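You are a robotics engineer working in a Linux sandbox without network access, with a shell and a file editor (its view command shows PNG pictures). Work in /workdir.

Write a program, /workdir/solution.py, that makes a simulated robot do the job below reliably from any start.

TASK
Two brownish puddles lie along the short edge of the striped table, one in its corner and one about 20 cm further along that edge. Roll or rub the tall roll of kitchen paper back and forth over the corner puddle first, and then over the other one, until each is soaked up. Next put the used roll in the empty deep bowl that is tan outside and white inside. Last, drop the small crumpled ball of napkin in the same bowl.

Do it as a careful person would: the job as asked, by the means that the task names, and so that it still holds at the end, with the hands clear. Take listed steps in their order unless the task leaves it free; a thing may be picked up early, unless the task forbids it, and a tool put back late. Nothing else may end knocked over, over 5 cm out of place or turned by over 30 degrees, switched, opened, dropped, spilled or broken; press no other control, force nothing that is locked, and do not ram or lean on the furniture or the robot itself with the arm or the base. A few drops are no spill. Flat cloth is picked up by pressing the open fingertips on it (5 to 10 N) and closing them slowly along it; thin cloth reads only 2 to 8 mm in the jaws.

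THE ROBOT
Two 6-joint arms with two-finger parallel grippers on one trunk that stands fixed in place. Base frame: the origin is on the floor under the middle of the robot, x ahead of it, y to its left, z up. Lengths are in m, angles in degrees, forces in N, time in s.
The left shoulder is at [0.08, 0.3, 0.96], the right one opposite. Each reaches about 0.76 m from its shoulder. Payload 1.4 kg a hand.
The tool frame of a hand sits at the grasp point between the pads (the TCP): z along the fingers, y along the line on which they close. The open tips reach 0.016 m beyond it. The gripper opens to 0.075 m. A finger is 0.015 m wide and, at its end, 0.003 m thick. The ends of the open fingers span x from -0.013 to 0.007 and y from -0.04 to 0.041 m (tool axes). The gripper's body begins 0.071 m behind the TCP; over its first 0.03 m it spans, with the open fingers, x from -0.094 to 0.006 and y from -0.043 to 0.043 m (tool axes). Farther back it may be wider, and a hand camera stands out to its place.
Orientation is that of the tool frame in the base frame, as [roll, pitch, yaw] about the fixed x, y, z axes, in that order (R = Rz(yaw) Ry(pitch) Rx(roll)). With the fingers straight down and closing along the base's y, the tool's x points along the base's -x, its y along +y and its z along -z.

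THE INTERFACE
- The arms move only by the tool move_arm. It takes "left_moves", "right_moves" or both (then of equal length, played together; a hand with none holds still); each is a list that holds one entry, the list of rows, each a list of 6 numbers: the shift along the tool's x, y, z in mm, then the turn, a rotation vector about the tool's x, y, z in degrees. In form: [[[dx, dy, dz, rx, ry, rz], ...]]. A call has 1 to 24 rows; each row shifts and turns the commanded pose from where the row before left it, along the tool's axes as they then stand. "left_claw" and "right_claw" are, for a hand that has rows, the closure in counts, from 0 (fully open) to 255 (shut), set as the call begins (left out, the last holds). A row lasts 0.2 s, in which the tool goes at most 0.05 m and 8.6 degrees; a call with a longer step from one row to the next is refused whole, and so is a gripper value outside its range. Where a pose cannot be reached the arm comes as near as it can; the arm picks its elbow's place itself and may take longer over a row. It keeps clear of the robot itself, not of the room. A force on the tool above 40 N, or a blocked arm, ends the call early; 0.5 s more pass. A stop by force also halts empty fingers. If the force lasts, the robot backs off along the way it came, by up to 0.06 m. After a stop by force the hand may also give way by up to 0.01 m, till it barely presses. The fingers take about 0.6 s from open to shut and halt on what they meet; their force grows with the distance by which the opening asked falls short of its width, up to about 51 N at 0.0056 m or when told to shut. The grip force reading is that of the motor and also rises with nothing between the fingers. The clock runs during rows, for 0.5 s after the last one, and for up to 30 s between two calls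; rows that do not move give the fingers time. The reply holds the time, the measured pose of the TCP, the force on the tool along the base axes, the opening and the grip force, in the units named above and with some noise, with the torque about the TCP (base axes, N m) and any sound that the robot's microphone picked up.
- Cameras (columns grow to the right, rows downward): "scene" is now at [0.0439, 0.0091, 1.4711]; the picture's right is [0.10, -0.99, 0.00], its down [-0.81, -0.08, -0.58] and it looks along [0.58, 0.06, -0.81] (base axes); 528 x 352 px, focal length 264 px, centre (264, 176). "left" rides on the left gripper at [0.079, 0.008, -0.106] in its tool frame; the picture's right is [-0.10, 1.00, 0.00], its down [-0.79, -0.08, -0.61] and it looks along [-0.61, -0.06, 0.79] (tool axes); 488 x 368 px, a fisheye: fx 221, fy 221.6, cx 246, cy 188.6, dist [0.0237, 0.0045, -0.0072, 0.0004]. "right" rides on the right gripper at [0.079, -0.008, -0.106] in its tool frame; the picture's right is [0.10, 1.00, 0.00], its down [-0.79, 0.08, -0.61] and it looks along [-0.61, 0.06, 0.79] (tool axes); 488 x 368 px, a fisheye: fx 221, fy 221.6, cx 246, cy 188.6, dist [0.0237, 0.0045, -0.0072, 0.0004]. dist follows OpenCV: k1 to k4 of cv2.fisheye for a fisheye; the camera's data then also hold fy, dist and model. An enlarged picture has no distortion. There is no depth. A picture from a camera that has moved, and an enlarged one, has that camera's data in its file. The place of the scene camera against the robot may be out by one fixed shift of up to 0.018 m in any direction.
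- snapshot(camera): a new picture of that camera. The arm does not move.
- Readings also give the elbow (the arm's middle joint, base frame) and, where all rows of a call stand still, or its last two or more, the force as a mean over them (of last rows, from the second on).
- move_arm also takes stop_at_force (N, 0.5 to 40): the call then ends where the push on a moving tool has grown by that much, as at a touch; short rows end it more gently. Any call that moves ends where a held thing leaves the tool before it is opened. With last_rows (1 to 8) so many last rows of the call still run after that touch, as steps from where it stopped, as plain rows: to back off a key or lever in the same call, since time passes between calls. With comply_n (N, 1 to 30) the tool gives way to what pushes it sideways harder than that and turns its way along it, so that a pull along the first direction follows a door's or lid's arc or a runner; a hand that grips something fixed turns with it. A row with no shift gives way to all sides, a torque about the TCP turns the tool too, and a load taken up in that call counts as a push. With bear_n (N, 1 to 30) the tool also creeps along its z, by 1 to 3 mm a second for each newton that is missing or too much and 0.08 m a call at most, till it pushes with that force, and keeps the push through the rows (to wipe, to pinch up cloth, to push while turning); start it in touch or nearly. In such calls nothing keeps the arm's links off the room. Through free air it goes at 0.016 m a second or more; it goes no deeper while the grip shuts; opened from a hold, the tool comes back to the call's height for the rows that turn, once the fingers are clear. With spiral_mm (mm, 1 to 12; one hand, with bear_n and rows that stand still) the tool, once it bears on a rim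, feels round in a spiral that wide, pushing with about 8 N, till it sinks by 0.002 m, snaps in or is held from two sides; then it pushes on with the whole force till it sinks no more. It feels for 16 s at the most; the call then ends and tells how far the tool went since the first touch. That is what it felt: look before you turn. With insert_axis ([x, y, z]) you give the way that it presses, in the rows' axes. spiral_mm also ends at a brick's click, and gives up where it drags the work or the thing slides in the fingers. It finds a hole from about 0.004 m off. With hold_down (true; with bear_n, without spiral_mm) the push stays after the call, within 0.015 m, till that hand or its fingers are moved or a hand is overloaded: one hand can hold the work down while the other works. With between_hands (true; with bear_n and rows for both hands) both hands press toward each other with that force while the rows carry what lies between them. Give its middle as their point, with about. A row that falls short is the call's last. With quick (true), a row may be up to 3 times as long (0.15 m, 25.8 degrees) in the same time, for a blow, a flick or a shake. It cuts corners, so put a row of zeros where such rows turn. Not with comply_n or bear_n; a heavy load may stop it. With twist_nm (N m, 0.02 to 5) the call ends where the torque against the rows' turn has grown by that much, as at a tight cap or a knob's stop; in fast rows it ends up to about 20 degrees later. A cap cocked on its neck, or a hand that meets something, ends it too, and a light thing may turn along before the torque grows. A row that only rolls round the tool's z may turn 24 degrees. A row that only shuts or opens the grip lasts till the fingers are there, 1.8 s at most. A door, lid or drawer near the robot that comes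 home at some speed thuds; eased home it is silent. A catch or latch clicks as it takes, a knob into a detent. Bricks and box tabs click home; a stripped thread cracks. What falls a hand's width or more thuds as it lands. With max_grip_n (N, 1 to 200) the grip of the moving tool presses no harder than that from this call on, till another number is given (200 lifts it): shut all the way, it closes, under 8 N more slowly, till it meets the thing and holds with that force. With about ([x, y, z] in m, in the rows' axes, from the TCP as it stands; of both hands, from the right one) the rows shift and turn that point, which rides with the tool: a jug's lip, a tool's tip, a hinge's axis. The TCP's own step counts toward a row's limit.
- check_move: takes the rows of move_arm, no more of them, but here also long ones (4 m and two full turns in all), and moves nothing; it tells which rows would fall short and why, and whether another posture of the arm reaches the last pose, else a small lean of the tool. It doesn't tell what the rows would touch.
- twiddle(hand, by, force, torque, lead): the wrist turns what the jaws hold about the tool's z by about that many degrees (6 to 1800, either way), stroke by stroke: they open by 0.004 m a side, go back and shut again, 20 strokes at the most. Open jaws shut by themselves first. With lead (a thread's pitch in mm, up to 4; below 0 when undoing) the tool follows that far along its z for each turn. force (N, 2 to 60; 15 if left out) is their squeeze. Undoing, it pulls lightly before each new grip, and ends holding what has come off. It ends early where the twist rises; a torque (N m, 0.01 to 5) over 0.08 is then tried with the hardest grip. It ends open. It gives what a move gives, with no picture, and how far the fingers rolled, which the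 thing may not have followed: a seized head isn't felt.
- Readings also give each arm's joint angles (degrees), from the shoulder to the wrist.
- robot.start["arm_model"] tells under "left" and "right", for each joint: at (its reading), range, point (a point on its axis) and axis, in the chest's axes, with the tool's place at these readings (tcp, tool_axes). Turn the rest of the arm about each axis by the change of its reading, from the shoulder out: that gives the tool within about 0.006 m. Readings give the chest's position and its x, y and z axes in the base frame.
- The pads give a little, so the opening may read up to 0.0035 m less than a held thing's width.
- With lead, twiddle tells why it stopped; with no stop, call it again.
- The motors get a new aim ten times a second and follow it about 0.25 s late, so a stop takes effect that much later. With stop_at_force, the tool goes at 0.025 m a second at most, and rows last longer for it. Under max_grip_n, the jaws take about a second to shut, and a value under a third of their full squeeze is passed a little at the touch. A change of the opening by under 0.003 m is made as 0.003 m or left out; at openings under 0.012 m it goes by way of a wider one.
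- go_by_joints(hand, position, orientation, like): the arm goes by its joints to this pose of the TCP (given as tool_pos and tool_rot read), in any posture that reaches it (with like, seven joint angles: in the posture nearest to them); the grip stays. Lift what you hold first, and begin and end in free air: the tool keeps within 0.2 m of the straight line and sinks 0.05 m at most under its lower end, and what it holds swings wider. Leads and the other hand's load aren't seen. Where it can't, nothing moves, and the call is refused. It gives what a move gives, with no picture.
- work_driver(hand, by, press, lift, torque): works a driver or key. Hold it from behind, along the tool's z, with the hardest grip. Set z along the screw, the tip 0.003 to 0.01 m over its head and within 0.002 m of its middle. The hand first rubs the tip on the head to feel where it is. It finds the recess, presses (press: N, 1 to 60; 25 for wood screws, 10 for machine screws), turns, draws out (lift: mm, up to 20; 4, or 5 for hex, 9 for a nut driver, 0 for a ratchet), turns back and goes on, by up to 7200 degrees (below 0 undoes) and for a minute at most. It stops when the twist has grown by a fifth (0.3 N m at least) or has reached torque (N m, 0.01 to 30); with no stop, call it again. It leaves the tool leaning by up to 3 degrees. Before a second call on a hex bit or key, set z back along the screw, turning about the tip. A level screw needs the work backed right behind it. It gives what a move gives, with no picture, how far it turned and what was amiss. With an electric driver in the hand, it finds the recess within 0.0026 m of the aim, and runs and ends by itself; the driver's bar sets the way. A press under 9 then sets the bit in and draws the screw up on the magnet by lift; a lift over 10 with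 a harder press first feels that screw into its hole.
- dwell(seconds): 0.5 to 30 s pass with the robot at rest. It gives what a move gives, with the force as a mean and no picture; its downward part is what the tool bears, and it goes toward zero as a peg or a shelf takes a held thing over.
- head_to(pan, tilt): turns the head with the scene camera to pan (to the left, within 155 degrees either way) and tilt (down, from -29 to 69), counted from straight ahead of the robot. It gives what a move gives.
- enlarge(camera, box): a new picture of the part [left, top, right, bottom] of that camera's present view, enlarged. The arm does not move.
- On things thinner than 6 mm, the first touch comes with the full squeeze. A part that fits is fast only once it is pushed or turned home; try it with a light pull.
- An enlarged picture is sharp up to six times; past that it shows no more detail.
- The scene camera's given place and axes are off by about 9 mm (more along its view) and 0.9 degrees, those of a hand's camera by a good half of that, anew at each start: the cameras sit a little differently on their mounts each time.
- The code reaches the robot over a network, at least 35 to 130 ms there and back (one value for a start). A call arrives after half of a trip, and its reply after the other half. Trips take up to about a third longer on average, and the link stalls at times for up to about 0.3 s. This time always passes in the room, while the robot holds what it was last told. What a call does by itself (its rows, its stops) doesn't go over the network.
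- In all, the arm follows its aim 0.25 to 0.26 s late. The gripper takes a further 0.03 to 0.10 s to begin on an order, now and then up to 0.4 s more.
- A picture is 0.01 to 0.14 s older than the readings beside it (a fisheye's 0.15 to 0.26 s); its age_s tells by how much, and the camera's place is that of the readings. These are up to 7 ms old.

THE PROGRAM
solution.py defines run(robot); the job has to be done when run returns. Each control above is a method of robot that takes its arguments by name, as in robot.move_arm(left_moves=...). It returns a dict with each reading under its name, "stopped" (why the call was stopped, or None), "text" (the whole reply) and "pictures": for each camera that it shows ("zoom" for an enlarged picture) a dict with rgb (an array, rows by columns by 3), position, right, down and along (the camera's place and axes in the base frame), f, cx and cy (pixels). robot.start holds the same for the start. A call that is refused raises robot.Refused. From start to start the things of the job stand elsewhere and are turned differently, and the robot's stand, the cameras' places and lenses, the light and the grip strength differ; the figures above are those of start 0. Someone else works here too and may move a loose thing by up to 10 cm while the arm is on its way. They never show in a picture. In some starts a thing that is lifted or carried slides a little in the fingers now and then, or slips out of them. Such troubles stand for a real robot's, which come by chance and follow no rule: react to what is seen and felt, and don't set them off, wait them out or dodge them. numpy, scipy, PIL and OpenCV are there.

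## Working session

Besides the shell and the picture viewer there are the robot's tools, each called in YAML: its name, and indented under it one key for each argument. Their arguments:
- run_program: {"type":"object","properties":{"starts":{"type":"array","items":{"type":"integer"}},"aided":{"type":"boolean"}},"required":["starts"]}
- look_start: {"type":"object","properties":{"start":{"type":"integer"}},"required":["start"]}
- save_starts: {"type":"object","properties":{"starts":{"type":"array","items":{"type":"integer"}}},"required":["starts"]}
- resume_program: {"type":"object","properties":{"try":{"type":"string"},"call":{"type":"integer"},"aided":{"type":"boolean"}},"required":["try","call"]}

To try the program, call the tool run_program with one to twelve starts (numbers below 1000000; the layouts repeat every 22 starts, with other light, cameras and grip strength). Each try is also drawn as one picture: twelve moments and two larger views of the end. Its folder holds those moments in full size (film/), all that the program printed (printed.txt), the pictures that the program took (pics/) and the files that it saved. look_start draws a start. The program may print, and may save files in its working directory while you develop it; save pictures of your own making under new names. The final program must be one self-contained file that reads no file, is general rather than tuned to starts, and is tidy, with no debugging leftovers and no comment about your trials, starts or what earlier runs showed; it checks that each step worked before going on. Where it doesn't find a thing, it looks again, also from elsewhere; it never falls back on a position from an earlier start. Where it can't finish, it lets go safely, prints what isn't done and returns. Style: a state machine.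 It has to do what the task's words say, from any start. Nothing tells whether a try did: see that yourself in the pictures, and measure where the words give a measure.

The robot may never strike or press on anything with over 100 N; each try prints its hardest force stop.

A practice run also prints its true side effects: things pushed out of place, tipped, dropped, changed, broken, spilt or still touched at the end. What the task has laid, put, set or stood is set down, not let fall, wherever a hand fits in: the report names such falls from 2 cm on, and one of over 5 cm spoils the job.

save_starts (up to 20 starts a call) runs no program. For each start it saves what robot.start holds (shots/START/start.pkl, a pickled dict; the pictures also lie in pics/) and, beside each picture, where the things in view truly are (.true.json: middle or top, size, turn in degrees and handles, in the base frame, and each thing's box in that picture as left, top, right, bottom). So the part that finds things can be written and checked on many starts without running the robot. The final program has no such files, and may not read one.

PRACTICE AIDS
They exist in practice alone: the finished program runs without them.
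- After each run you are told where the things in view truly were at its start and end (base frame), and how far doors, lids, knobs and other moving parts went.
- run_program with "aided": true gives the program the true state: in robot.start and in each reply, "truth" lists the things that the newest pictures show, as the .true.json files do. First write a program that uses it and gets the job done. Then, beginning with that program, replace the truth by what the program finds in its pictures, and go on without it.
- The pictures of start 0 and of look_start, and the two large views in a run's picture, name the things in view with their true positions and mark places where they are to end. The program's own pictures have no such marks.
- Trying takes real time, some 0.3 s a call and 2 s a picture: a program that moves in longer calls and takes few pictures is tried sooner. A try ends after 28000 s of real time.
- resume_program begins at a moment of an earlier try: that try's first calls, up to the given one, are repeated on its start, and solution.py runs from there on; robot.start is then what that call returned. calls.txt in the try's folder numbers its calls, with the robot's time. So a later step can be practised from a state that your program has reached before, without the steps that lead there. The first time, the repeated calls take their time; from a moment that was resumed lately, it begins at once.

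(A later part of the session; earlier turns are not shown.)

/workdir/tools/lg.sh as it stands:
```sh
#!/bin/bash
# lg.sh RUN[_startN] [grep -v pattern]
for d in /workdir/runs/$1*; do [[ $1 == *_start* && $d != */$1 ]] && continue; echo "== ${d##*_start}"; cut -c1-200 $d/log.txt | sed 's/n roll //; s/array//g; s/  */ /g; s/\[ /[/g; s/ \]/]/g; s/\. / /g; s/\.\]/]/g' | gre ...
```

```bash
cd /workdir; tools/lg.sh 018
```

```text
== 11
SURVEY 2
 bowl [0.581 -0.233 0.85] 0.83 err [-9 -3] roll [0.8 0.095 0.949] 1.47
 see roll [0.8 0.095 0.95] 0.45
 napkin? [0.759 -0.164 0.87] 0.81 err [-1 -3]
 napkin! [0.761 -0.168 0.87] 0.72 err [1 -7]
CALIBRATE 5
 study [0.798 0.103 0.942] [-0.534 -2.654] 0.44
 study [0.8 0.105 0.95] [-0.344 0.647] 0.4
 see roll [0.802 0.095 0.95] 0.45
 shift [-1.148 9.819 -0.993] cal -1.0 -2.9
SURVEY 17
 bowl [0.579 -0.222 0.85] 0.84 err [-11 8] roll [0.795 0.105 0.949] 1.47
 see roll [0.8 0.105 0.949] 0.45
 napkin? [0.757 -0.154 0.87] 0.78 err [-3 7]
 napkin! [0.757 -0.157 0.87] 0.72 err [-3 4]
 puddles [([0.546, 0.164, 0.85]), ([0.542, -0.024, 0.85])] 0.89 rel [([-44., 394]), ([-48., 206])]
TAKE_ROLL 18
 plan -15 -16.0 -0.004
 near [0.796 0.101 1.047] [0.161 0.33] 0.52
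 near [0.797 0.1 1.048] [0.071 0.129] 0.41
 ~ 40 el pan moved [1175 72 1047] -> [1175 72 1092] tilt 0 gap 0.0749
 sunk [-0.5 -0.6 1]
 true [0.795, 0.103, 0.949] tilt 0 in hand [86 2.5 -21.8]
 hold [86.8 0.8 -20.1] 0.0533
 ~ 47 el pan moved [1175 72 1092] -> [1175 72 1047] tilt 0 gap 0.053
REGRIP 47
TAKE_ROLL 60
 plan -21 36.0 0.002
 near [0.611 0.096 1.048] [0.474 -0.18] 0.3
 near [0.609 0.098 1.047] [0.947 0.134] 0.25
 sunk [1.6 -0.9 -4.7]
 true [0.606, 0.096, 0.949] tilt 0 in hand [70 -2.6 45.4]
 hold [71.5 -0.6 47.6] 0.0497
RUB 83
 touched -0.0029 0.002
CHECK_PUDDLE 105
 wet 0 0.92 []
RUB 107
 touched -0.0008 -0.002
CHECK_PUDDLE 130
 wet 0 1.0 []
RAKE 132
 see bowl [0.58 -0.221 0.85] 0.82 err [-10 9]
 napkin? [0.757 -0.154 0.87] 0.77 err [-3 7]
 napkin! [0.759 -0.156 0.87] 0.72 err [-1 5]
 rake [20 -15 0.022 0.011 -0.127]
 ~ 145 napkin moved [760 -161 870] -> [744 -144 870] tilt 0 gap 0.0497
 ~ 150 napkin moved [744 -144 870] -> [732 -131 870] tilt 0 gap 0.0497
RAKE 155
 see bowl [0.58 -0.22 0.85] 0.84 err [-10 10]
 napkin? [0.721 -0.118 0.87] 0.76 err [-3 5]
 napkin! [0.726 -0.118 0.87] 0.71 err [2 5]
 rake [0 -15 0.042 0.009 -0.076]
 ~ 170 napkin moved [732 -131 870] -> [705 -108 870] tilt 0 gap 0.0494
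 ~ 174 napkin moved [705 -108 870] -> [694 -101 870] tilt 0 gap 0.0494
 ~ 178 napkin moved [694 -101 870] -> [682 -90 870] tilt 0 gap 0.0494
RAKE 179
 see bowl [0.581 -0.219 0.85] 0.83 err [-9 11]
 napkin? [0.676 -0.079 0.87] 0.71 err [1 6]
 napkin! [0.68 -0.072 0.87] 0.71 err [5 13]
 rake [0 0 0.042 0.009 -0.016]
 ~ 193 napkin moved [682 -90 870] -> [656 -80 870] tilt 0 gap 0.0494
 ~ 197 napkin moved [656 -80 870] -> [639 -80 870] tilt 0 gap 0.0494
RAKE 199
 see bowl [0.579 -0.221 0.85] 0.83 err [-11 9]
 napkin? [0.633 -0.072 0.87] 0.87 err [-2 8]
 napkin! [0.638 -0.071 0.87] 0.77 err [3 9]
 rake [0 -30 0.041 0.009 0.012]
 ~ 211 napkin moved [639 -80 870] -> [616 -75 870] tilt 0 gap 0.0494
 ~ 215 napkin moved [616 -75 870] -> [591 -68 870] tilt 0 gap 0.0494
 ~ 218 napkin moved [591 -68 870] -> [578 -65 870] tilt 0 gap 0.0494
RAKE 218
 see bowl [0.58 -0.221 0.85] 0.85 err [-10 9]
 napkin? [0.577 -0.058 0.87] 0.9 err [-1 7]
 napkin! [0.579 -0.058 0.87] 0.9 err [1 7]
STOW_ROLL 220
 see bowl [0.58 -0.225 0.85] 0.85 err [-10 5]
 in bowl True 0.003
 true [0.552, -0.219, 0.956] tilt 29 in hand [72.1 -2.4 45.6]
 see bowl [0.582 -0.22 0.85] 0.82 err [-8 10]
 roll in bowl [0.546 -0.209 0.957] [-0.504 0.164 0.848] 1.99 err [-3 9]
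TAKE_NAPKIN 244
 see bowl [0.578 -0.221 0.85] 0.84 err [-12 9]
 napkin? [0.579 -0.059 0.87] 0.89 err [1 6]
 napkin! [0.578 -0.057 0.87] 0.89 err [-0 8]
 pinch 0.013 [0.578 -0.057 0.876] 41.99999999999999
 napkin? [0.579 -0.066 0.87] 0.75 err [1 -1]
 napkin! [0.579 -0.066 0.87] 0.85 err [1 -1]
 true napkin [0.578, -0.065, 0.87] tilt 0 in hand [8.2 -0.5 0.3]
DROP_NAPKIN 265
 see bowl [0.581 -0.225 0.85] 0.81 err [-9 5]
 drop [-0.005 0.057 0.236]
 true napkin [0.573, -0.166, 1.075] tilt 36 in hand [11.2 -0.3 -2.4]
 ~ 270 moved [548 -221 956] -> [546 -233 955] tilt 30 gap 0.0749
 crinkled 0.6234614849090576 true [0.02 0.046 0.024]
== 2
SURVEY 2
 bowl [0.544 -0.176 0.85] 0.91 err [4 4] roll [0.755 0.14 0.949] 1.5
 see roll [0.742 0.14 0.96] 0.43
 napkin? [0.655 0.128 0.87] 0.82 err [16 6]
 napkin! [0.655 0.128 0.87] 0.92 err [16 6]
CALIBRATE 4
 study [0.731 0.132 0.982] [-6.093 2.698] 0.37
 study [0.734 0.135 0.951] [0.698 -0.334] 0.39
 see roll [0.739 0.14 0.962] 0.43
 shift [-6.332 -5.18 -11.976] cal 5.3 1.6
SURVEY 16
 bowl [0.529 -0.178 0.85] 0.92 err [-11 2] roll [0.73 0.13 0.949] 1.5
 see roll [0.734 0.135 0.949] 0.41
 napkin? [0.635 0.12 0.87] 0.93 err [-4 -2]
 napkin! [0.636 0.12 0.87] 0.94 err [-3 -2]
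 puddles [([0.49 , 0.204, 0.85]), ([0.488, 0.018, 0.85])] 0.84 rel [([-50., 384]), ([-52., 198])]
TAKE_ROLL 17
 plan -14 20.0 0.002
 near [0.733 0.136 1.049] [0.072 -0.392] 0.5
 near [0.736 0.136 1.051] [0.063 0.489] 0.48
 ~ 34 el pan moved [1125 122 1047] -> [1125 122 1092] tilt 0 gap 0.075
 ~ 35 el pan moved [1125 122 1092] -> [1125 122 1047] tilt 0 gap 0.075
 ~ 38 el pan moved [1125 122 1047] -> [1125 122 1092] tilt 0 gap 0.075
 sunk [-7.8 1.3 -3.2]
 true [0.733, 0.137, 0.949] tilt 0 in hand [77.9 0.5 41.5]
 hold [74.5 0.6 40.1] 0.0514
 ~ 45 el pan moved [1125 122 1092] -> [1125 122 1047] tilt 0 gap 0.0514
RUB 45
 touched 0.0011 0.002
CHECK_PUDDLE 69
 wet 0 0.89 []
RUB 71
 touched 0.0006 -0.006
CHECK_PUDDLE 95
 wet 16 1.0 [([-41., 28])]
RAKE 97
 see bowl [0.529 -0.178 0.85] 0.92 err [-11 2]
 napkin? [0.635 0.12 0.87] 0.96 err [-4 -2]
 napkin! [0.635 0.12 0.87] 0.92 err [-4 -2]
STOW_ROLL 98
 see bowl [0.53 -0.181 0.85] 0.94 err [-10 -1]
 in bowl True 0.004
 true [0.51, -0.183, 0.957] tilt 24 in hand [74.3 -3.4 41.9]
 see bowl [0.539 -0.18 0.85] 0.87 err [-1 -0]
 roll in bowl [0.499 -0.176 0.956] [-0.556 0.058 0.829] 1.97 err [3 9]
TAKE_NAPKIN 121
 see bowl [0.539 -0.181 0.85] 0.9 err [-1 -1]
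 napkin? [0.638 0.12 0.87] 0.93 err [-1 -2]
 napkin! [0.636 0.121 0.87] 0.9 err [-3 -1]
 pinch 0.015 [0.636 0.121 0.876] 53.99999999999998
 napkin? [0.653 0.115 0.87] 0.94 err [14 -7]
 napkin! [0.641 0.12 0.87] 0.94 err [2 -2]
 true napkin [0.639, 0.122, 0.87] tilt 0 in hand [3.2 2.3 8.4]
DROP_NAPKIN 143
 see bowl [0.535 -0.184 0.85] 0.94 err [-5 -4]
 drop [0.029 0.047 0.234]
 true napkin [0.57, -0.143, 1.082] tilt 29 in hand [-1 -0.7 9.2]
 crinkled 0.5923482775688171 true [0.048 0.034 0.024]
```

```bash
cd /workdir && ls -la . src tools && cat tools/b.sh && wc -l src/*.py && cat src/core.py src/arm.py
```

```text
.:
total 112
drwxr-xr-x 10 agent agent  4096 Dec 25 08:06 .
drwxr-xr-x 22 root  root   4096 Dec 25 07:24 ..
drwxr-xr-x  2 agent agent  4096 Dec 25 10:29 __pycache__
drwxr-xr-x  2 agent agent  4096 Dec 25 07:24 pics
drwxr-xr-x 43 agent agent  4096 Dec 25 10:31 runs
drwxr-xr-x 42 agent agent  4096 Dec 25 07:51 shots
-rw-r--r--  1 agent agent 70059 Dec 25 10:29 solution.py
drwxr-xr-x  2 agent agent  4096 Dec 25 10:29 src
drwxr-xr-x  3 agent agent  4096 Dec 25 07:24 start0
drwxr-xr-x  2 agent agent  4096 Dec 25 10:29 tools
drwxr-xr-x  2 agent agent  4096 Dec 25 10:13 view

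src:
total 152
drwxr-xr-x  2 agent agent  4096 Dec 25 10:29 .
drwxr-xr-x 10 agent agent  4096 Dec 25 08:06 ..
-rw-r--r--  1 agent agent  8577 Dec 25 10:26 arm.py
-rw-r--r--  1 agent agent  6386 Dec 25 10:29 core.py
-rw-r--r--  1 agent agent  1937 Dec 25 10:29 dev.py
-rw-r--r--  1 agent agent  1335 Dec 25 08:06 exp1.py
-rw-r--r--  1 agent agent  2991 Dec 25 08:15 exp2.py
-rw-r--r--  1 agent agent   865 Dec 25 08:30 exp3.py
-rw-r--r--  1 agent agent  2255 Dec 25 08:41 exp4.py
-rw-r--r--  1 agent agent   903 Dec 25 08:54 exp5.py
-rw-r--r--  1 agent agent  3460 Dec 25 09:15 exp6.py
-rw-r--r--  1 agent agent  1696 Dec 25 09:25 exp7.py
-rw-r--r--  1 agent agent  1957 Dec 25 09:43 exp8.py
-rw-r--r--  1 agent agent  1365 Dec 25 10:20 exp9.py
-rw-r--r--  1 agent agent  8943 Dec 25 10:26 find.py
-rw-r--r--  1 agent agent 17675 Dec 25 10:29 hands.py
-rw-r--r--  1 agent agent 11067 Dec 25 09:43 hands_old.py
-rw-r--r--  1 agent agent 17450 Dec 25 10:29 job.py
-rw-r--r--  1 agent agent  2537 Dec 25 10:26 napkin.py
-rw-r--r--  1 agent agent  6554 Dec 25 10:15 rollfit.py
-rw-r--r--  1 agent agent  7801 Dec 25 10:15 rollfit_old.py

tools:
total 112
drwxr-xr-x  2 agent agent 4096 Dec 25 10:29 .
drwxr-xr-x 10 agent agent 4096 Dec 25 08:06 ..
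-rwxr-xr-x  1 agent agent  152 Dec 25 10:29 b.sh
-rwxr-xr-x  1 agent agent  105 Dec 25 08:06 build.sh
-rw-r--r--  1 agent agent 4435 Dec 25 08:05 fingers.py
-rw-r--r--  1 agent agent 3195 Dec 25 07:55 kin.py
-rwxr-xr-x  1 agent agent  294 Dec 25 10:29 lg.sh
-rw-r--r--  1 agent agent  634 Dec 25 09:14 lib.py
-rw-r--r--  1 agent agent  744 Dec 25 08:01 mont.py
-rw-r--r--  1 agent agent  691 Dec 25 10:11 p1.py
-rw-r--r--  1 agent agent  489 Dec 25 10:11 p2.py
-rw-r--r--  1 agent agent  751 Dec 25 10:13 p3.py
-rw-r--r--  1 agent agent  789 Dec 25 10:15 p4.py
-rw-r--r--  1 agent agent 1066 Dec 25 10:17 p5.py
-rw-r--r--  1 agent agent 1183 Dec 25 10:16 p6.py
-rw-r--r--  1 agent agent 1136 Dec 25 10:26 p7.py
-rw-r--r--  1 agent agent  502 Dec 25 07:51 sheet.py
-rw-r--r--  1 agent agent 1051 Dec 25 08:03 t1.py
-rw-r--r--  1 agent agent  862 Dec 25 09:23 t10.py
-rw-r--r--  1 agent agent  583 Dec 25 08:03 t2.py
-rw-r--r--  1 agent agent 1172 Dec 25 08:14 t3.py
-rw-r--r--  1 agent agent 2481 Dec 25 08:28 t4.py
-rw-r--r--  1 agent agent 1648 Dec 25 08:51 t5.py
-rw-r--r--  1 agent agent  801 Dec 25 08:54 t6.py
-rw-r--r--  1 agent agent 1741 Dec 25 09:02 t7.py
-rw-r--r--  1 agent agent 1236 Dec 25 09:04 t8.py
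-rw-r--r--  1 agent agent  969 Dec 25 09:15 t9.py
#!/bin/bash
cd /workdir; tools/build.sh core.py arm.py rollfit.py find.py napkin.py dev.py hands.py job.py; python3 -m pyflakes solution.py 2>/dev/null
   175 src/arm.py
   156 src/core.py
    35 src/dev.py
    21 src/exp1.py
    49 src/exp2.py
    19 src/exp3.py
    37 src/exp4.py
    16 src/exp5.py
    63 src/exp6.py
    28 src/exp7.py
    41 src/exp8.py
    18 src/exp9.py
   165 src/find.py
   357 src/hands.py
   227 src/hands_old.py
   387 src/job.py
    41 src/napkin.py
   134 src/rollfit.py
   153 src/rollfit_old.py
  2122 total
from collections import Counter
from enum import Enum

import cv2
import numpy as np
from scipy.ndimage import map_coordinates
from scipy.optimize import least_squares, minimize
from scipy.spatial.transform import Rotation

UP = np.array([0.0, 0.0, 1.0])
TABLE_Z = 0.85
ROLL_RADIUS, ROLL_LENGTH, CORE_RADIUS = 0.0335, 0.198, 0.016
FLAP_OUT, FLAP_WIDTH, FLAP_LENGTH = 0.0345, 0.056, 0.152
BOWL_RADIUS, BOWL_FOOT_RADIUS, BOWL_HEIGHT = 0.099, 0.068, 0.13
NAPKIN_RADIUS = 0.022
HALF_ROLL = ROLL_LENGTH / 2
STANDING = UP * (TABLE_Z + HALF_ROLL)


def unit(v):
    v = np.asarray(v, float)
    return v / np.linalg.norm(v, axis=-1, keepdims=True)


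def flat(point):
    return np.array([point[0], point[1], 0.0])


def turn(rotvec_deg):
    return Rotation.from_rotvec(np.asarray(rotvec_deg, float), degrees=True).as_matrix()


def turn_of(matrix):
    return Rotation.from_matrix(matrix).as_rotvec(degrees=True)


def tool_frame(yaw, pitch, roll=0.0):
    """Tool axes for fingers that head along yaw and point pitch degrees below level."""
    level = np.array([[0.0, 0.0, 1.0], [0.0, 1.0, 0.0], [-1.0, 0.0, 0.0]])
    return turn([0, 0, yaw]) @ turn([0, pitch, 0]) @ level @ turn([0, 0, roll])


def wrap(degrees):
    return (degrees + 180) % 360 - 180


def level_way(yaw):
    return np.array([np.cos(np.radians(yaw)), np.sin(np.radians(yaw)), 0.0])


def grid(*axes):
    return np.stack(np.meshgrid(*axes, indexing="ij"), -1).reshape(-1, len(axes))


class View:
    """One picture with its camera's geometry."""

    def __init__(self, picture):
        self.rgb = np.asarray(picture["rgb"], np.float32)
        self.origin = np.array(picture["position"], float)
        self.axes = np.column_stack([picture["right"], picture["down"], picture["along"]])
        self.focal = np.array([picture["f"], picture.get("fy", picture["f"])], float)
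        self.centre = np.array([picture["cx"], picture["cy"]], float) - 0.5
        self.dist = picture["dist"] if picture.get("model") == "fisheye" else None
        self.smooth = cv2.GaussianBlur(self.rgb, (0, 0), 0.8)

    def _bend(self, angle):
        a2 = angle * angle
        k = self.dist
        return 1 + a2 * (k[0] + a2 * (k[1] + a2 * (k[2] + a2 * k[3])))

    def project(self, points):
        local = (np.asarray(points) - self.origin) @ self.axes
        if self.dist is None:
            scale = 1 / np.maximum(local[..., 2], 1e-3)
        else:
            radius = np.maximum(np.hypot(local[..., 0], local[..., 1]), 1e-9)
            angle = np.arctan2(radius, local[..., 2])
            scale = angle * self._bend(np.minimum(angle, 1.6)) / radius
        return self.centre + self.focal * local[..., :2] * scale[..., None]

    def rays(self, pixels):
        flat = (np.asarray(pixels, float) - self.centre) / self.focal
        if self.dist is None:
            local = np.concatenate([flat, np.ones_like(flat[..., :1])], -1)
        else:
            radius = np.maximum(np.linalg.norm(flat, axis=-1, keepdims=True), 1e-9)
            angle = radius
            for _ in range(6):
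                angle = radius / self._bend(angle)
            local = np.concatenate([flat / radius * np.sin(angle), np.cos(angle)], -1)
        return unit(local @ self.axes.T)

    def on_level(self, pixels, z):
        rays = self.rays(pixels)
        return self.origin + rays * ((z - self.origin[2]) / rays[..., 2:])

    def shows(self, pixels, margin=2):
        height, width = self.rgb.shape[:2]
        inside = ((pixels >= margin) & (pixels <= np.array([width, height]) - 1 - margin)).all(-1)
        if self.dist is not None:
            inside &= np.linalg.norm(pixels - self.centre, axis=-1) < 0.49 * width
        return inside

    def colours(self, pixels, image=None):
        image = self.smooth if image is None else image
        flat = np.asarray(pixels, np.float32).reshape(-1, 2)
        count = len(flat)
        padded = np.zeros((-(-count // 1024) * 1024, 2), np.float32)
        padded[:count] = flat
        found = cv2.remap(image, padded.reshape(-1, 1024, 2), None, cv2.INTER_LINEAR,
                          borderMode=cv2.BORDER_REPLICATE)
        return found.reshape((-1,) + image.shape[2:])[:count].reshape(np.shape(pixels)[:-1] + image.shape[2:])

    def outline(self, points, outward):
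        """Pixels of outline points, and unit pixel steps that lead out of the thing there."""
        pixels = self.project(points)
        return pixels, unit(self.project(points + 1e-3 * outward) - pixels)


def finger_outline():
    """Points on the open fingers' edges as the hand camera sees them, with tangents (tool frame)."""
    edges = (([[-7.4, 37.5, 13], [-24.4, 37.5, -10], [-40, 37.5, -35]], 8, 1),
             ([[7.8, 39.3, 12], [7.8, 44, -14.9], [7.8, 56.9, -46]], 8, -1),
             ([[5.1, 38.3, 16], [5.1, 39.2, 16]], 2, -1))
    points, tangents = [], []
    for side in (-1, 1):
        for corners, count, sense in edges:
            corners = np.array(corners) * [1, side, 1] / 1000
            for a, b in zip(corners[:-1], corners[1:]):
                points += [a + (b - a) * (i + 0.5) / count for i in range(count)]
                tangents += [unit(b - a) * side * sense] * count
    return np.array(points), np.array(tangents)


def camera_shift(sightings):
    """How far a hand camera sits from its given place (tool frame), from pictures of the open fingers."""
    points, tangents = finger_outline()

    def score(shifts, reach):
        total = 0
        for view, position, axes in sightings:
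            pixels = view.project(position + points @ axes.T)
            along = unit(view.project(position + (points + 1e-3 * tangents) @ axes.T) - pixels)
            out = reach * np.column_stack([-along[:, 1], along[:, 0]])
            moved = view.project(position + (points - shifts[:, None]) @ axes.T)
            light = view.smooth.max(2) + 10
            total = total + np.tanh(3 * np.log(view.colours(moved + out, light)
                                               / view.colours(moved - out, light))).mean(1)
        return total / len(sightings)

    shifts = grid(np.arange(-15, 16, 1.5), np.arange(-10, 11, 1.0), np.arange(-18, 19, 1.5)) / 1000
    best = shifts[np.argmax(score(shifts, 2.0))]
    shifts = best + grid(*[np.arange(-2, 2.1, 0.25)] * 3) / 1000
    scores = score(shifts, 0.6)
    return shifts[scores >= np.quantile(scores, 0.995)].mean(0)


HAND_BALLS = np.array([[83, 0, -112, 23], [42, 0, -125, 18], [-44, 0, -105, 52], [-44, 0, -166, 45],
                       [-8, 44, -45, 16], [-8, -44, -45, 16], [-45, 38, -52, 20], [-45, -38, -52, 20],
                       [-2, 39, 8, 9], [-2, -39, 8, 9], [-5, 41, -15, 12], [-5, -41, -15, 12]]) / 1000


class Blocked(Exception):
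    """A move ended early."""


class Lost(Exception):
    """What the hand held has left it."""


def swing_about(position, axes, point, rotvec):
    rotation = turn(rotvec)
    return point + rotation @ (position - point), rotation @ axes


class Arm:
    """One arm. Its poses are the read ones put right by the wrist joints' offsets."""

    def __init__(self, robot, side):
        self.robot, self.side = robot, side
        model = robot.start["arm_model"][side]
        points = np.array(model["point"]) + robot.start["chest position"]
        tcp = np.array(model["tcp"]) + robot.start["chest position"]
        axes = Rotation.from_matrix(np.array(model["tool_axes"]).T).as_matrix()
        wrist = points[6] + axes[:, 2] * (axes[:, 2] @ (points[5] - points[6]))
        self.base = np.r_[points[0, :2], points[1, 2]]
        self.shoulder_offset = np.linalg.norm(points[1] - self.base)
        self.span = np.linalg.norm(points[3] - points[1]) + np.linalg.norm(points[4] - points[3])
        self.to_wrist = axes.T @ (wrist - tcp)
        self.wrist_link = np.linalg.norm(wrist - points[4])
        self.home = tcp, axes
        self.camera_shift = np.zeros(3)
        self.least_gap = -1.0
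        self.bend, self.twist, self.offset = 0.0, 0.0, np.zeros(3)
        self.read(robot.start)
        self.command = self.reading

    def joints_of(self, position, axes):
        """The wrist's middle, the point where the hand pitches, and the axis of that pitch."""
        wrist = position + axes @ self.to_wrist
        normal = unit(np.cross(UP, wrist - self.base))
        return wrist, wrist - self.wrist_link * unit(axes[:, 2] - normal * (normal @ axes[:, 2])), normal

    def bent(self, position, axes, bend, twist):
        wrist, pitch_point, normal = self.joints_of(position, axes)
        return swing_about(*swing_about(position, axes, wrist, twist * axes[:, 2]), pitch_point, bend * normal)

    def calibrate(self, bend, twist):
        self.bend, self.twist = bend, twist
        self.offset = self.home[0] - self.bent(*self.home, bend, twist)[0]
        self.position, self.axes = self.to_true(*self.reading)

    def to_true(self, position, axes):
        position, axes = self.bent(position, axes, self.bend, self.twist)
        return position + self.offset, axes

    def to_read(self, position, axes):
        return self.bent(position - self.offset, axes, -self.bend, -self.twist)

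    @property
    def aim(self):
        return self.to_true(*self.command)

    def read(self, reply):
        self.reply = reply
        self.reading = (np.array(reply[self.side + "_tool_pos"]),
                        Rotation.from_euler("xyz", reply[self.side + "_tool_rot"], degrees=True).as_matrix())
        self.position, self.axes = self.to_true(*self.reading)
        self.gap = reply[self.side + "_finger_gap"]

    def heading(self, point):
        way = np.asarray(point)[:2] - (self.base + self.offset)[:2]
        return float(np.degrees(np.arctan2(way[1], way[0])))

    def spare(self, position, axes):
        """How much farther than this pose the arm stretches with its elbow usefully bent; below 0: out of reach."""
        _, pitch_point, normal = self.joints_of(position - self.offset, axes)
        shoulder = self.base + self.shoulder_offset * np.cross(normal, UP)
        stretch = np.linalg.norm(pitch_point - shoulder)
        if abs(normal @ axes[:, 2]) > 0.975 or stretch < 0.11:
            return -1.0
        return self.span - 0.011 - stretch

    def hull(self, position, axes):
        """Balls that cover the hand and the wrist: middles and radii."""
        pitch_point = self.joints_of(position - self.offset, axes)[1] + self.offset
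        return np.vstack([position + HAND_BALLS[:, :3] @ axes.T, pitch_point]), np.r_[HAND_BALLS[:, 3], 0.045]

    def solids(self):
        """The hand and the forearm as clouds of points, to tell what they hide."""
        middles, radii = self.hull(self.position, self.axes)
        balls = middles[:, None] + 1.15 * radii[:, None, None] * np.vstack([np.eye(3), -np.eye(3)])
        elbow = balls[-1] - middles[-1] + self.reply[self.side + "_elbow"]
        return [balls[:3].reshape(-1, 3), balls[2:].reshape(-1, 3), np.vstack([balls[-1], elbow])]

    def follow(self, poses, step=0.035, angle=7.0, claw=None, **options):
        """Commands the tool through poses on straight lines."""
        stations, (position, axes) = [self.command], self.aim
        for goal, goal_axes in poses:
            way, swing = np.asarray(goal) - position, turn_of(axes.T @ goal_axes)
            count = max(1, int(np.ceil(max(np.linalg.norm(way) / step, np.linalg.norm(swing) / angle))))
            stations += [self.to_read(position + way * k / count, axes @ turn(swing * k / count))
                         for k in range(1, count + 1)]
            position, axes = np.asarray(goal), goal_axes
        rows = [np.r_[1000 * a.T @ (q - p), turn_of(a.T @ b)].tolist()
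                for (p, a), (q, b) in zip(stations[:-1], stations[1:])]
        if claw is not None:
            options[self.side + "_claw"] = int(claw)
        for first in range(0, len(rows), 24):
            options[self.side + "_moves"] = [rows[first:first + 24]]
            self.read(self.robot.move_arm(**options))
            watch(self)  # DEBUG
            ended = self.reply["stopped"] or "out of reach" in self.reply["text"]
            self.command = self.reading if ended else stations[min(first + 24, len(rows))]
            if self.gap < self.least_gap:
                raise Lost
            if ended:
                raise Blocked(self.reply["stopped"] or "out of reach")

    def resume(self):
        """After a move that ended early, makes the commanded pose known again."""
        position, axes = self.reading
        self.read(self.robot.go_by_joints(hand=self.side, position=position.tolist(),
                                          orientation=Rotation.from_matrix(axes).as_euler("xyz", degrees=True).tolist(),
                                          like=self.reply[self.side + "_joint angles"]))
        self.command = position, axes

    def move(self, position, axes=None, **options):
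        self.follow([(position, self.aim[1] if axes is None else axes)], **options)

    def shift(self, way, **options):
        self.move(self.aim[0] + way, **options)

    def trim(self, target, tolerance=0.001):
        """Brings the fingers onto a target, across their length, by the wrist's light joints alone."""
        for _ in range(4):
            miss = (target - self.position) @ self.axes
            if np.hypot(*miss[:2]) < tolerance:
                break
            position, axes = self.aim
            wrist, pitch_point, normal = self.joints_of(position - self.offset, axes)
            wrist, pitch_point = wrist + self.offset, pitch_point + self.offset
            sway = unit(np.cross(axes[:, 2], normal))
            effects = np.column_stack([np.cross(sway, position - wrist), np.cross(normal, position - pitch_point)])
            angles = np.clip(np.degrees(np.linalg.solve((axes.T @ effects)[:2], miss[:2])), -4, 4)
            self.move(*swing_about(*swing_about(position, axes, wrist, angles[0] * sway),
                                   pitch_point, angles[1] * normal))

    def settle(self, position, axes):
        """Moves to a pose and makes up for the joints' friction and sag."""
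        self.move(position, axes, step=0.012)
        along = (position - self.position) @ self.axes[:, 2]
        if abs(along) > 0.003:
            self.shift(along * self.axes[:, 2])
        self.trim(position, 0.002)

    def grip(self, claw, **options):
        self.follow([self.aim] * 4, claw=claw, **options)

    def view_of(self, picture, reading):
        """A picture of the hand's camera, placed where that camera truly was."""
        view = View(picture)
        position, axes = self.to_true(*reading)
        view.origin = position + axes @ (reading[1].T @ (view.origin - reading[0]) + self.camera_shift)
        view.axes = axes @ reading[1].T @ view.axes
        return view

    def look(self):
        self.follow([self.aim])
        return self.view_of(self.robot.snapshot(camera=self.side)["pictures"][self.side], self.reading)
```

```bash
cd /workdir && cat src/rollfit.py src/find.py
```

```text
def across(axes):
    """Two unit vectors square to each of the given ones."""
    first = unit(np.cross(axes, [0.13, 0.99, 0.05]))
    return first, np.cross(axes, first)


def dot(a, b):
    return np.einsum("...i,...i->...", a, b)


def saturate(value, knee):
    return value / (value + knee)


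def contrast(a, b):
    difference = a - b
    return np.sqrt(dot(difference, difference)) / (np.maximum(a, b) @ np.full(3, 1 / 3, np.float32) + 25)


def body_outline(eye):
    """A roll's edges as seen from eye (in the roll's frame, z along it): points and outward directions."""
    distance = np.maximum(np.hypot(eye[..., 0], eye[..., 1]), 1.05 * ROLL_RADIUS)
    facing, graze = np.arctan2(eye[..., 1], eye[..., 0]), np.arccos(ROLL_RADIUS / distance)
    along = np.array([0.08, 0.25, 0.42, 0.58, 0.72, 0.82, 0.87, 0.91, 0.95])
    along = np.r_[-along, along] * HALF_ROLL
    steps = np.linspace(-0.93, 0.93, 14)
    points, outward = [], []
    for sign in (-1, 1):
        angle = facing + sign * graze + 0 * along
        normal = np.stack([np.cos(angle), np.sin(angle), 0 * angle], -1)
        points.append(ROLL_RADIUS * normal + along[:, None] * UP)
        outward.append(normal)
    for sign in (-1, 1):
        face_shown = sign * eye[..., 2] > HALF_ROLL
        angle = facing + np.where(face_shown, np.pi + steps * (np.pi - graze), steps * graze)
        normal = np.stack([np.cos(angle), np.sin(angle), 0 * angle], -1)
        rim = (ROLL_RADIUS - 0.001) * normal + sign * UP * HALF_ROLL
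        square = unit(np.cross(np.cross(UP, normal), rim - eye))
        points.append(rim)
        outward.append(square * np.sign(dot(square, normal + sign * UP))[..., None])
    return np.concatenate(points, 1), np.concatenate(outward, 1)


def flap_outline(eye):
    """The free edges of the roll's loose sheet, as body_outline gives those of the roll."""
    ends = [[FLAP_OUT, FLAP_WIDTH * y, 0.004 + z * FLAP_LENGTH / 2] for z in (-1, 1) for y in (0.3, 0.5, 0.7, 0.88)]
    points = np.array(ends + [[FLAP_OUT, FLAP_WIDTH, 0.004 + z * FLAP_LENGTH / 2] for z in np.linspace(-0.9, 0.9, 8)])
    outward = np.array([[0, 0, -1.0]] * 4 + [[0, 0, 1.0]] * 4 + [[0, 1.0, 0]] * 8)
    square = unit(np.cross(np.cross(outward, [1.0, 0, 0]), points - eye))
    return points + 0 * eye, square * np.sign(dot(square, outward) + 1e-9)[..., None]


def beside_body(eye, points):
    """How far the lines of sight to these points pass from the roll's body, and which points lie beyond it."""
    rays = points - eye
    level = np.maximum(dot(rays[..., :2], rays[..., :2]), 1e-9)
    share = -dot(eye[..., :2], rays[..., :2]) / level
    nearest = eye + rays * share[..., None]
    aside = np.hypot(nearest[..., 0], nearest[..., 1])
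    chord = np.sqrt(np.maximum(ROLL_RADIUS ** 2 - aside ** 2, 0) / level)
    over = np.abs(nearest[..., 2]) - chord * np.abs(rays[..., 2]) - HALF_ROLL
    return np.maximum(aside - ROLL_RADIUS, over * np.sqrt(level / dot(rays, rays))), share < 1


def roll_outline(origin, centres, frames):
    """Edges of rolls with their loose sheets: points, outward directions and which stand against the room."""
    eye = np.einsum("ni,nij->nj", origin - centres, frames)[:, None]
    body, body_out = body_outline(eye)
    rays = body - eye
    with np.errstate(divide="ignore", invalid="ignore"):
        crossing = eye + rays * ((FLAP_OUT - eye[..., :1]) / rays[..., :1])
    body_free = ~((np.abs(crossing[..., 1] - FLAP_WIDTH / 2) < FLAP_WIDTH / 2 + 0.008)
                  & (np.abs(crossing[..., 2] - 0.004) < FLAP_LENGTH / 2 + 0.002))
    flap, flap_out = flap_outline(eye)
    flap_free = beside_body(eye, flap)[0] > 0.003
    back = frames.transpose(0, 2, 1)
    return (centres[:, None] + np.concatenate([body, flap], 1) @ back,
            np.concatenate([body_out, flap_out], 1) @ back, np.concatenate([body_free, flap_free], 1))


def paper_map(view):
    """From 0 to 1: how much each pixel looks like plain paper."""
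    rgb = view.smooth + 8
    top, low = rgb.max(2), rgb.min(2)
    pale = np.clip((top - 45) / 25, 0, 1) * np.clip((0.55 - (top - low) / top) / 0.12, 0, 1)
    return (pale * np.clip((rgb[..., 0] / rgb[..., 2] - 0.85) / 0.1, 0, 1)).astype(np.float32)


def roll_edges(view, paper, centres, frames, reach):
    """For each edge point of each roll: how well the picture bears it out, and whether it counts."""
    points, outward, free = roll_outline(view.origin, centres, frames)
    pixels, out = view.outline(points, outward)
    outside, inside, deep, deeper = (view.colours(pixels + k * out) for k in (reach, -reach, -reach - 3, -2 * reach - 5))
    is_paper = view.colours(pixels - (reach + 1) * out, paper)
    edge = saturate(contrast(inside, outside), 0.25) * is_paper - saturate(contrast(deep, deeper), 0.25)
    return edge + 0.15 * (is_paper - 1) - 0.05, free & view.shows(pixels)


def search(score, size, rounds=9, count=1000, seed=0):
    """Cross-entropy search over parameters that are standard normal beforehand."""
    random = np.random.default_rng(seed)
    samples = random.normal(size=(6 * count, size))
    for step in range(rounds):
        values = score(samples, step / (rounds - 1))
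        elite = samples[np.argsort(-values)[:40]]
        spread = np.linalg.cholesky(np.cov(elite.T) + 1e-6 * np.eye(size))
        samples = np.repeat(elite, count // 40, 0)
        samples = np.vstack([elite, samples + 0.6 * random.normal(size=samples.shape) @ spread.T])
    return elite[0]


def fit_roll(view, centre, axis, pivot, spread, tilt):
    """The roll near a guess (spread in m, tilt in degrees about pivot): middle, axis and how well it fits."""
    paper = paper_map(view)
    first, second = across(axis)
    lever = (centre - pivot) @ axis

    def poses(x):
        axes = unit(axis + np.radians(tilt) * (x[:, 3:4] * first + x[:, 4:5] * second))
        side = x[:, 5:6] * first + x[:, 6:7] * second
        side = unit(side - axes * dot(axes, side)[:, None])
        return centre + spread * x[:, :3] + lever * (axes - axis), np.stack([side, np.cross(axes, side), axes], -1)

    def score(x, progress):
        x[:, 5:] = unit(x[:, 5:])
        edges, counted = roll_edges(view, paper, *poses(x), reach=4.0 - 2.7 * progress)
        return (edges * counted).sum(1) / 60 - 0.005 * dot(x[:, :5], x[:, :5])

    centres, frames = poses(search(score, 7)[None])
    edges, counted = roll_edges(view, paper, centres, frames, 1.5)
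    fit_roll.last = centres, frames  # DEBUG
    return centres[0], frames[0, :, 2], float((edges * counted).sum() / max(counted.sum(), 25))


def ring(radii, count, z=0.0):
    angles = np.arange(count) * 2 * np.pi / count
    return np.array([[r * np.cos(a), r * np.sin(a), z] for r in radii for a in angles])


def ramp(value, start, end):
    return np.clip((value - start) / (end - start), 0, 1).astype(np.float32)


def places(low, high, step, heights=(TABLE_Z,)):
    return grid(np.arange(low[0], high[0], step), np.arange(low[1], high[1], step), heights)


def mean_at(view, image, centres, offsets, weight=None, least=1.0):
    """The weighted mean of an image over a pattern of points about each of many places.

    Where less than the least share of the pattern has weight, the mean falls toward 0."""
    pixels = view.project((centres[:, None] + offsets).astype(np.float32))
    weights = view.shows(pixels) * (1.0 if weight is None else view.colours(pixels, weight))
    return (view.colours(pixels, image) * weights).mean(1) / np.maximum(weights.mean(1), least)


def covered(view, solids):
    """An image that is 1 where convex things, each given by points, stand in the picture."""
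    mask = np.zeros(view.rgb.shape[:2], np.uint8)
    for points in solids:
        ahead = points[(points - view.origin) @ view.axes[:, 2] > 0.02]
        if len(ahead) > 2:
            cv2.fillConvexPoly(mask, cv2.convexHull(np.clip(view.project(ahead), -9999, 9999).astype(np.int32)), 1)
    return mask.astype(np.float32)


def bowl_solid(bowl):
    return flat(bowl) + np.vstack([ring([BOWL_FOOT_RADIUS + 0.005], 24, TABLE_Z),
                                   ring([BOWL_RADIUS + 0.005], 24, TABLE_Z + BOWL_HEIGHT)])


def roll_solid(centre, axis):
    circle = ring([ROLL_RADIUS + 0.005], 16)[:, :2] @ np.array(across(axis))
    return np.vstack([centre + circle + axis * along for along in np.linspace(-1.04, 1.04, 7) * HALF_ROLL])


def find_bowl(view, low, high, solids=()):
    """The bowl that is tan outside and white inside: the middle of its foot, and how well it fits."""
    red, green, blue = np.moveaxis(view.smooth + 8, 2, 0)
    white = ramp(np.maximum(red, green) / blue, 1.42, 1.25) * ramp(blue / red, 1.4, 1.25) * ramp(green, 40, 60)
    tan = ramp(red / green, 1.2, 1.32) * ramp(green / blue, 1.1, 1.3)
    facing = unit(flat(view.origin) - flat((np.array(low) + high) / 2))
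    wall = np.array([turn([0, 0, angle]) @ facing * (BOWL_FOOT_RADIUS + 0.24 * z) + z * UP
                     for angle in (-40, -20, 0, 20, 40) for z in (0.02, 0.04, 0.06)])
    free = 1 - covered(view, solids)

    def score(feet, width):
        return (mean_at(view, white, feet, ring([BOWL_RADIUS - width], 40, BOWL_HEIGHT), free, 0.4)
                - mean_at(view, white, feet, ring([BOWL_RADIUS + width], 40, BOWL_HEIGHT), free, 0.4))

    feet = places(low, high, 0.008)
    coarse = (score(feet, 0.014) + mean_at(view, tan, feet, wall, free, 0.3)
              + mean_at(view, white, feet, ring([0.03, 0.06], 8, BOWL_HEIGHT), free, 0.3)) / 3
    feet = feet[np.argmax(coarse)] + grid(*[np.arange(-0.014, 0.0141, 0.001)] * 2, [0])
    fine = score(feet, 0.003) + score(feet, 0.006)
    return feet[fine >= np.quantile(fine, 0.98)].mean(0), float(coarse.max())


def find_standing_roll(view, low, high):
    """The likeliest middle of an upright roll: a pale ring about a dark core, over a pale body."""
    paper, light = paper_map(view), np.log(view.smooth[..., 1] + 10)
    centres = places(low, high, 0.005, [STANDING[2]])
    body = np.vstack([ring([0.022], 4, z) for z in (-0.07, -0.035, 0, 0.035)])
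    top, core = ring([0.025], 12, HALF_ROLL), ring([0.006], 4, HALF_ROLL)
    hole = mean_at(view, light, centres, top) - mean_at(view, light, centres, core)
    score = mean_at(view, paper, centres, top) * mean_at(view, paper, centres, body) * np.minimum(hole, 1.5)
    return centres[np.argmax(score)], float(score.max())


class Chart:
    """A picture redrawn as a map of the table, rows along the stripes' length."""

    def __init__(self, view, low, high, step, solids=(), z=TABLE_Z):
        xs, ys = np.arange(low[0], high[0], step), np.arange(low[1], high[1], step)
        self.step, self.points = step, grid(xs, ys, [z]).reshape(len(xs), len(ys), 3)
        pixels = view.project(self.points)
        self.log = np.log(view.colours(pixels) + 5)
        self.seen = view.shows(pixels) & (view.colours(pixels, covered(view, solids)) < 0.5)
        red, green, blue = np.moveaxis(self.log, 2, 0)
        self.brown = red - green + 0.17 * (blue - green) + 0.07 * red

    def disc(self, outer, inner=0.0):
        count = int(outer / self.step)
        distance = np.hypot(*np.mgrid[-count:count + 1, -count:count + 1]) * self.step
        return ((distance <= outer) & (distance >= inner)).astype(np.float32)

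    def mean(self, image, weight, kernel):
        """The weighted mean of an image under a kernel, and the share of the kernel that had weight."""
        total, share = (cv2.filter2D(part.astype(np.float32), -1, kernel / kernel.sum(), borderType=cv2.BORDER_CONSTANT)
                        for part in (image * weight, weight))
        return total / np.maximum(share, 1e-3), share

    def bright(self):
        """Where the map shows the pale stripes, wet or dry, and not the navy ones or their red seams."""
        red, green, blue = np.moveaxis(self.log, 2, 0)
        pale = (green - blue > 0.04) & (green > np.quantile(green, 0.8) - 1.35)
        return self.seen & (cv2.erode(pale.astype(np.uint8), np.ones((1, int(0.007 / self.step) | 1))) > 0)


def find_puddles(view, low, high, solids):
    """The two puddles, the corner one first, and how well the weaker one shows."""
    chart = Chart(view, low, high, 0.002, solids)
    bright = chart.bright()
    dry = np.median(chart.brown[bright])
    wet = ramp(chart.brown - dry, 0.04, 0.09)
    inner, shown = chart.mean(wet, bright, chart.disc(0.044))
    rim = chart.disc(0.07, 0.05)
    outer, around = chart.mean(wet, bright, rim)
    score = (inner - 1.5 * outer) * ramp(shown, 0.2, 0.45) * ramp(around, 0.2, 0.4)
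    first = np.unravel_index(np.argmax(score), score.shape)
    apart = np.abs(chart.points - chart.points[first])
    beside = score * (apart[..., 0] < 0.05) * (np.abs(apart[..., 1] - 0.2) < 0.06)
    second = np.unravel_index(np.argmax(beside), score.shape)
    return sorted([chart.points[first], chart.points[second]], key=lambda point: -point[1]), float(beside[second])


def wet_spots(view, puddle, solids):
    """Points 1 mm apart that are still wet about a puddle's place, and the share of that place in view."""
    chart = Chart(view, puddle[:2] - 0.085, puddle[:2] + 0.085, 0.001, solids)
    near = np.linalg.norm(chart.points - puddle, axis=-1) < 0.068
    bright, green = chart.bright(), chart.log[..., 1]
    dry = np.quantile(chart.brown[bright], 0.4) if bright.any() else 0.0
    navy = np.median(chart.log[..., 2] - chart.log[..., 0], axis=0) > 0.1
    dulled = navy & (chart.log[..., 2] < np.median(chart.log[..., 2], axis=0) - 0.4)
    wet = chart.seen & near & (bright & (chart.brown > dry + 0.075) | dulled)
    wet = cv2.morphologyEx(wet.astype(np.uint8), cv2.MORPH_OPEN, np.ones((4, 4))) > 0
    wet_spots.last = chart, wet  # DEBUG
    return chart.points[wet], chart.seen[near].mean()


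def find_roll_in_bowl(view, bowl, solids):
    """The roll that stands or leans in the bowl, by its upper end: middle, axis and how well it fits."""
    ways, leans, feet = grid(np.arange(0, 360, 6), np.arange(0, 51, 2), [-0.015, 0, 0.015, 0.03, 0.045]).T
    level = np.column_stack([np.cos(np.radians(ways)), np.sin(np.radians(ways)), 0 * ways])
    sine, cosine = np.sin(np.radians(leans))[:, None], np.cos(np.radians(leans))[:, None]
    axes = level * sine + UP * cosine
    tops = bowl - level * feet[:, None] + UP * (0.005 + ROLL_RADIUS * sine) + axes * ROLL_LENGTH
    faces = np.stack(across(axes), 1)
    light, free = np.log(view.smooth[..., 1] + 10), 1 - covered(view, solids)
    end, core = (ring(radii, 12)[:, :2] @ faces for radii in ([0.021, 0.029], [0.005, 0.011]))
    hole = mean_at(view, light, tops, end) - mean_at(view, light, tops, core)
    score = mean_at(view, paper_map(view), tops, end, free) * np.minimum(hole, 2) * (dot(view.origin - tops, axes) > 0)
    best = np.argmax(score)
    return tops[best] - axes[best] * HALF_ROLL, axes[best], float(score[best])


def newly_crinkled(before, after, bowl):
    """How strongly a ball-sized patch of crinkles shows in the bowl that wasn't there before."""
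    size = np.linalg.norm(after.project(bowl + [0, NAPKIN_RADIUS, 0]) - after.project(bowl))
    inside = covered(after, [bowl + ring([BOWL_RADIUS - 0.012], 24, BOWL_HEIGHT)])

    def crinkles(view):
        light = np.log(cv2.GaussianBlur(view.rgb[..., 1], (0, 0), size / 20) + 10)
        slope = np.hypot(cv2.Sobel(light, -1, 1, 0), cv2.Sobel(light, -1, 0, 1)) / 8 * size
        return cv2.GaussianBlur(ramp(slope, 0.3, 0.9) * inside, (0, 0), 0.4 * size)

    return float((crinkles(after) - crinkles(before)).max())
```

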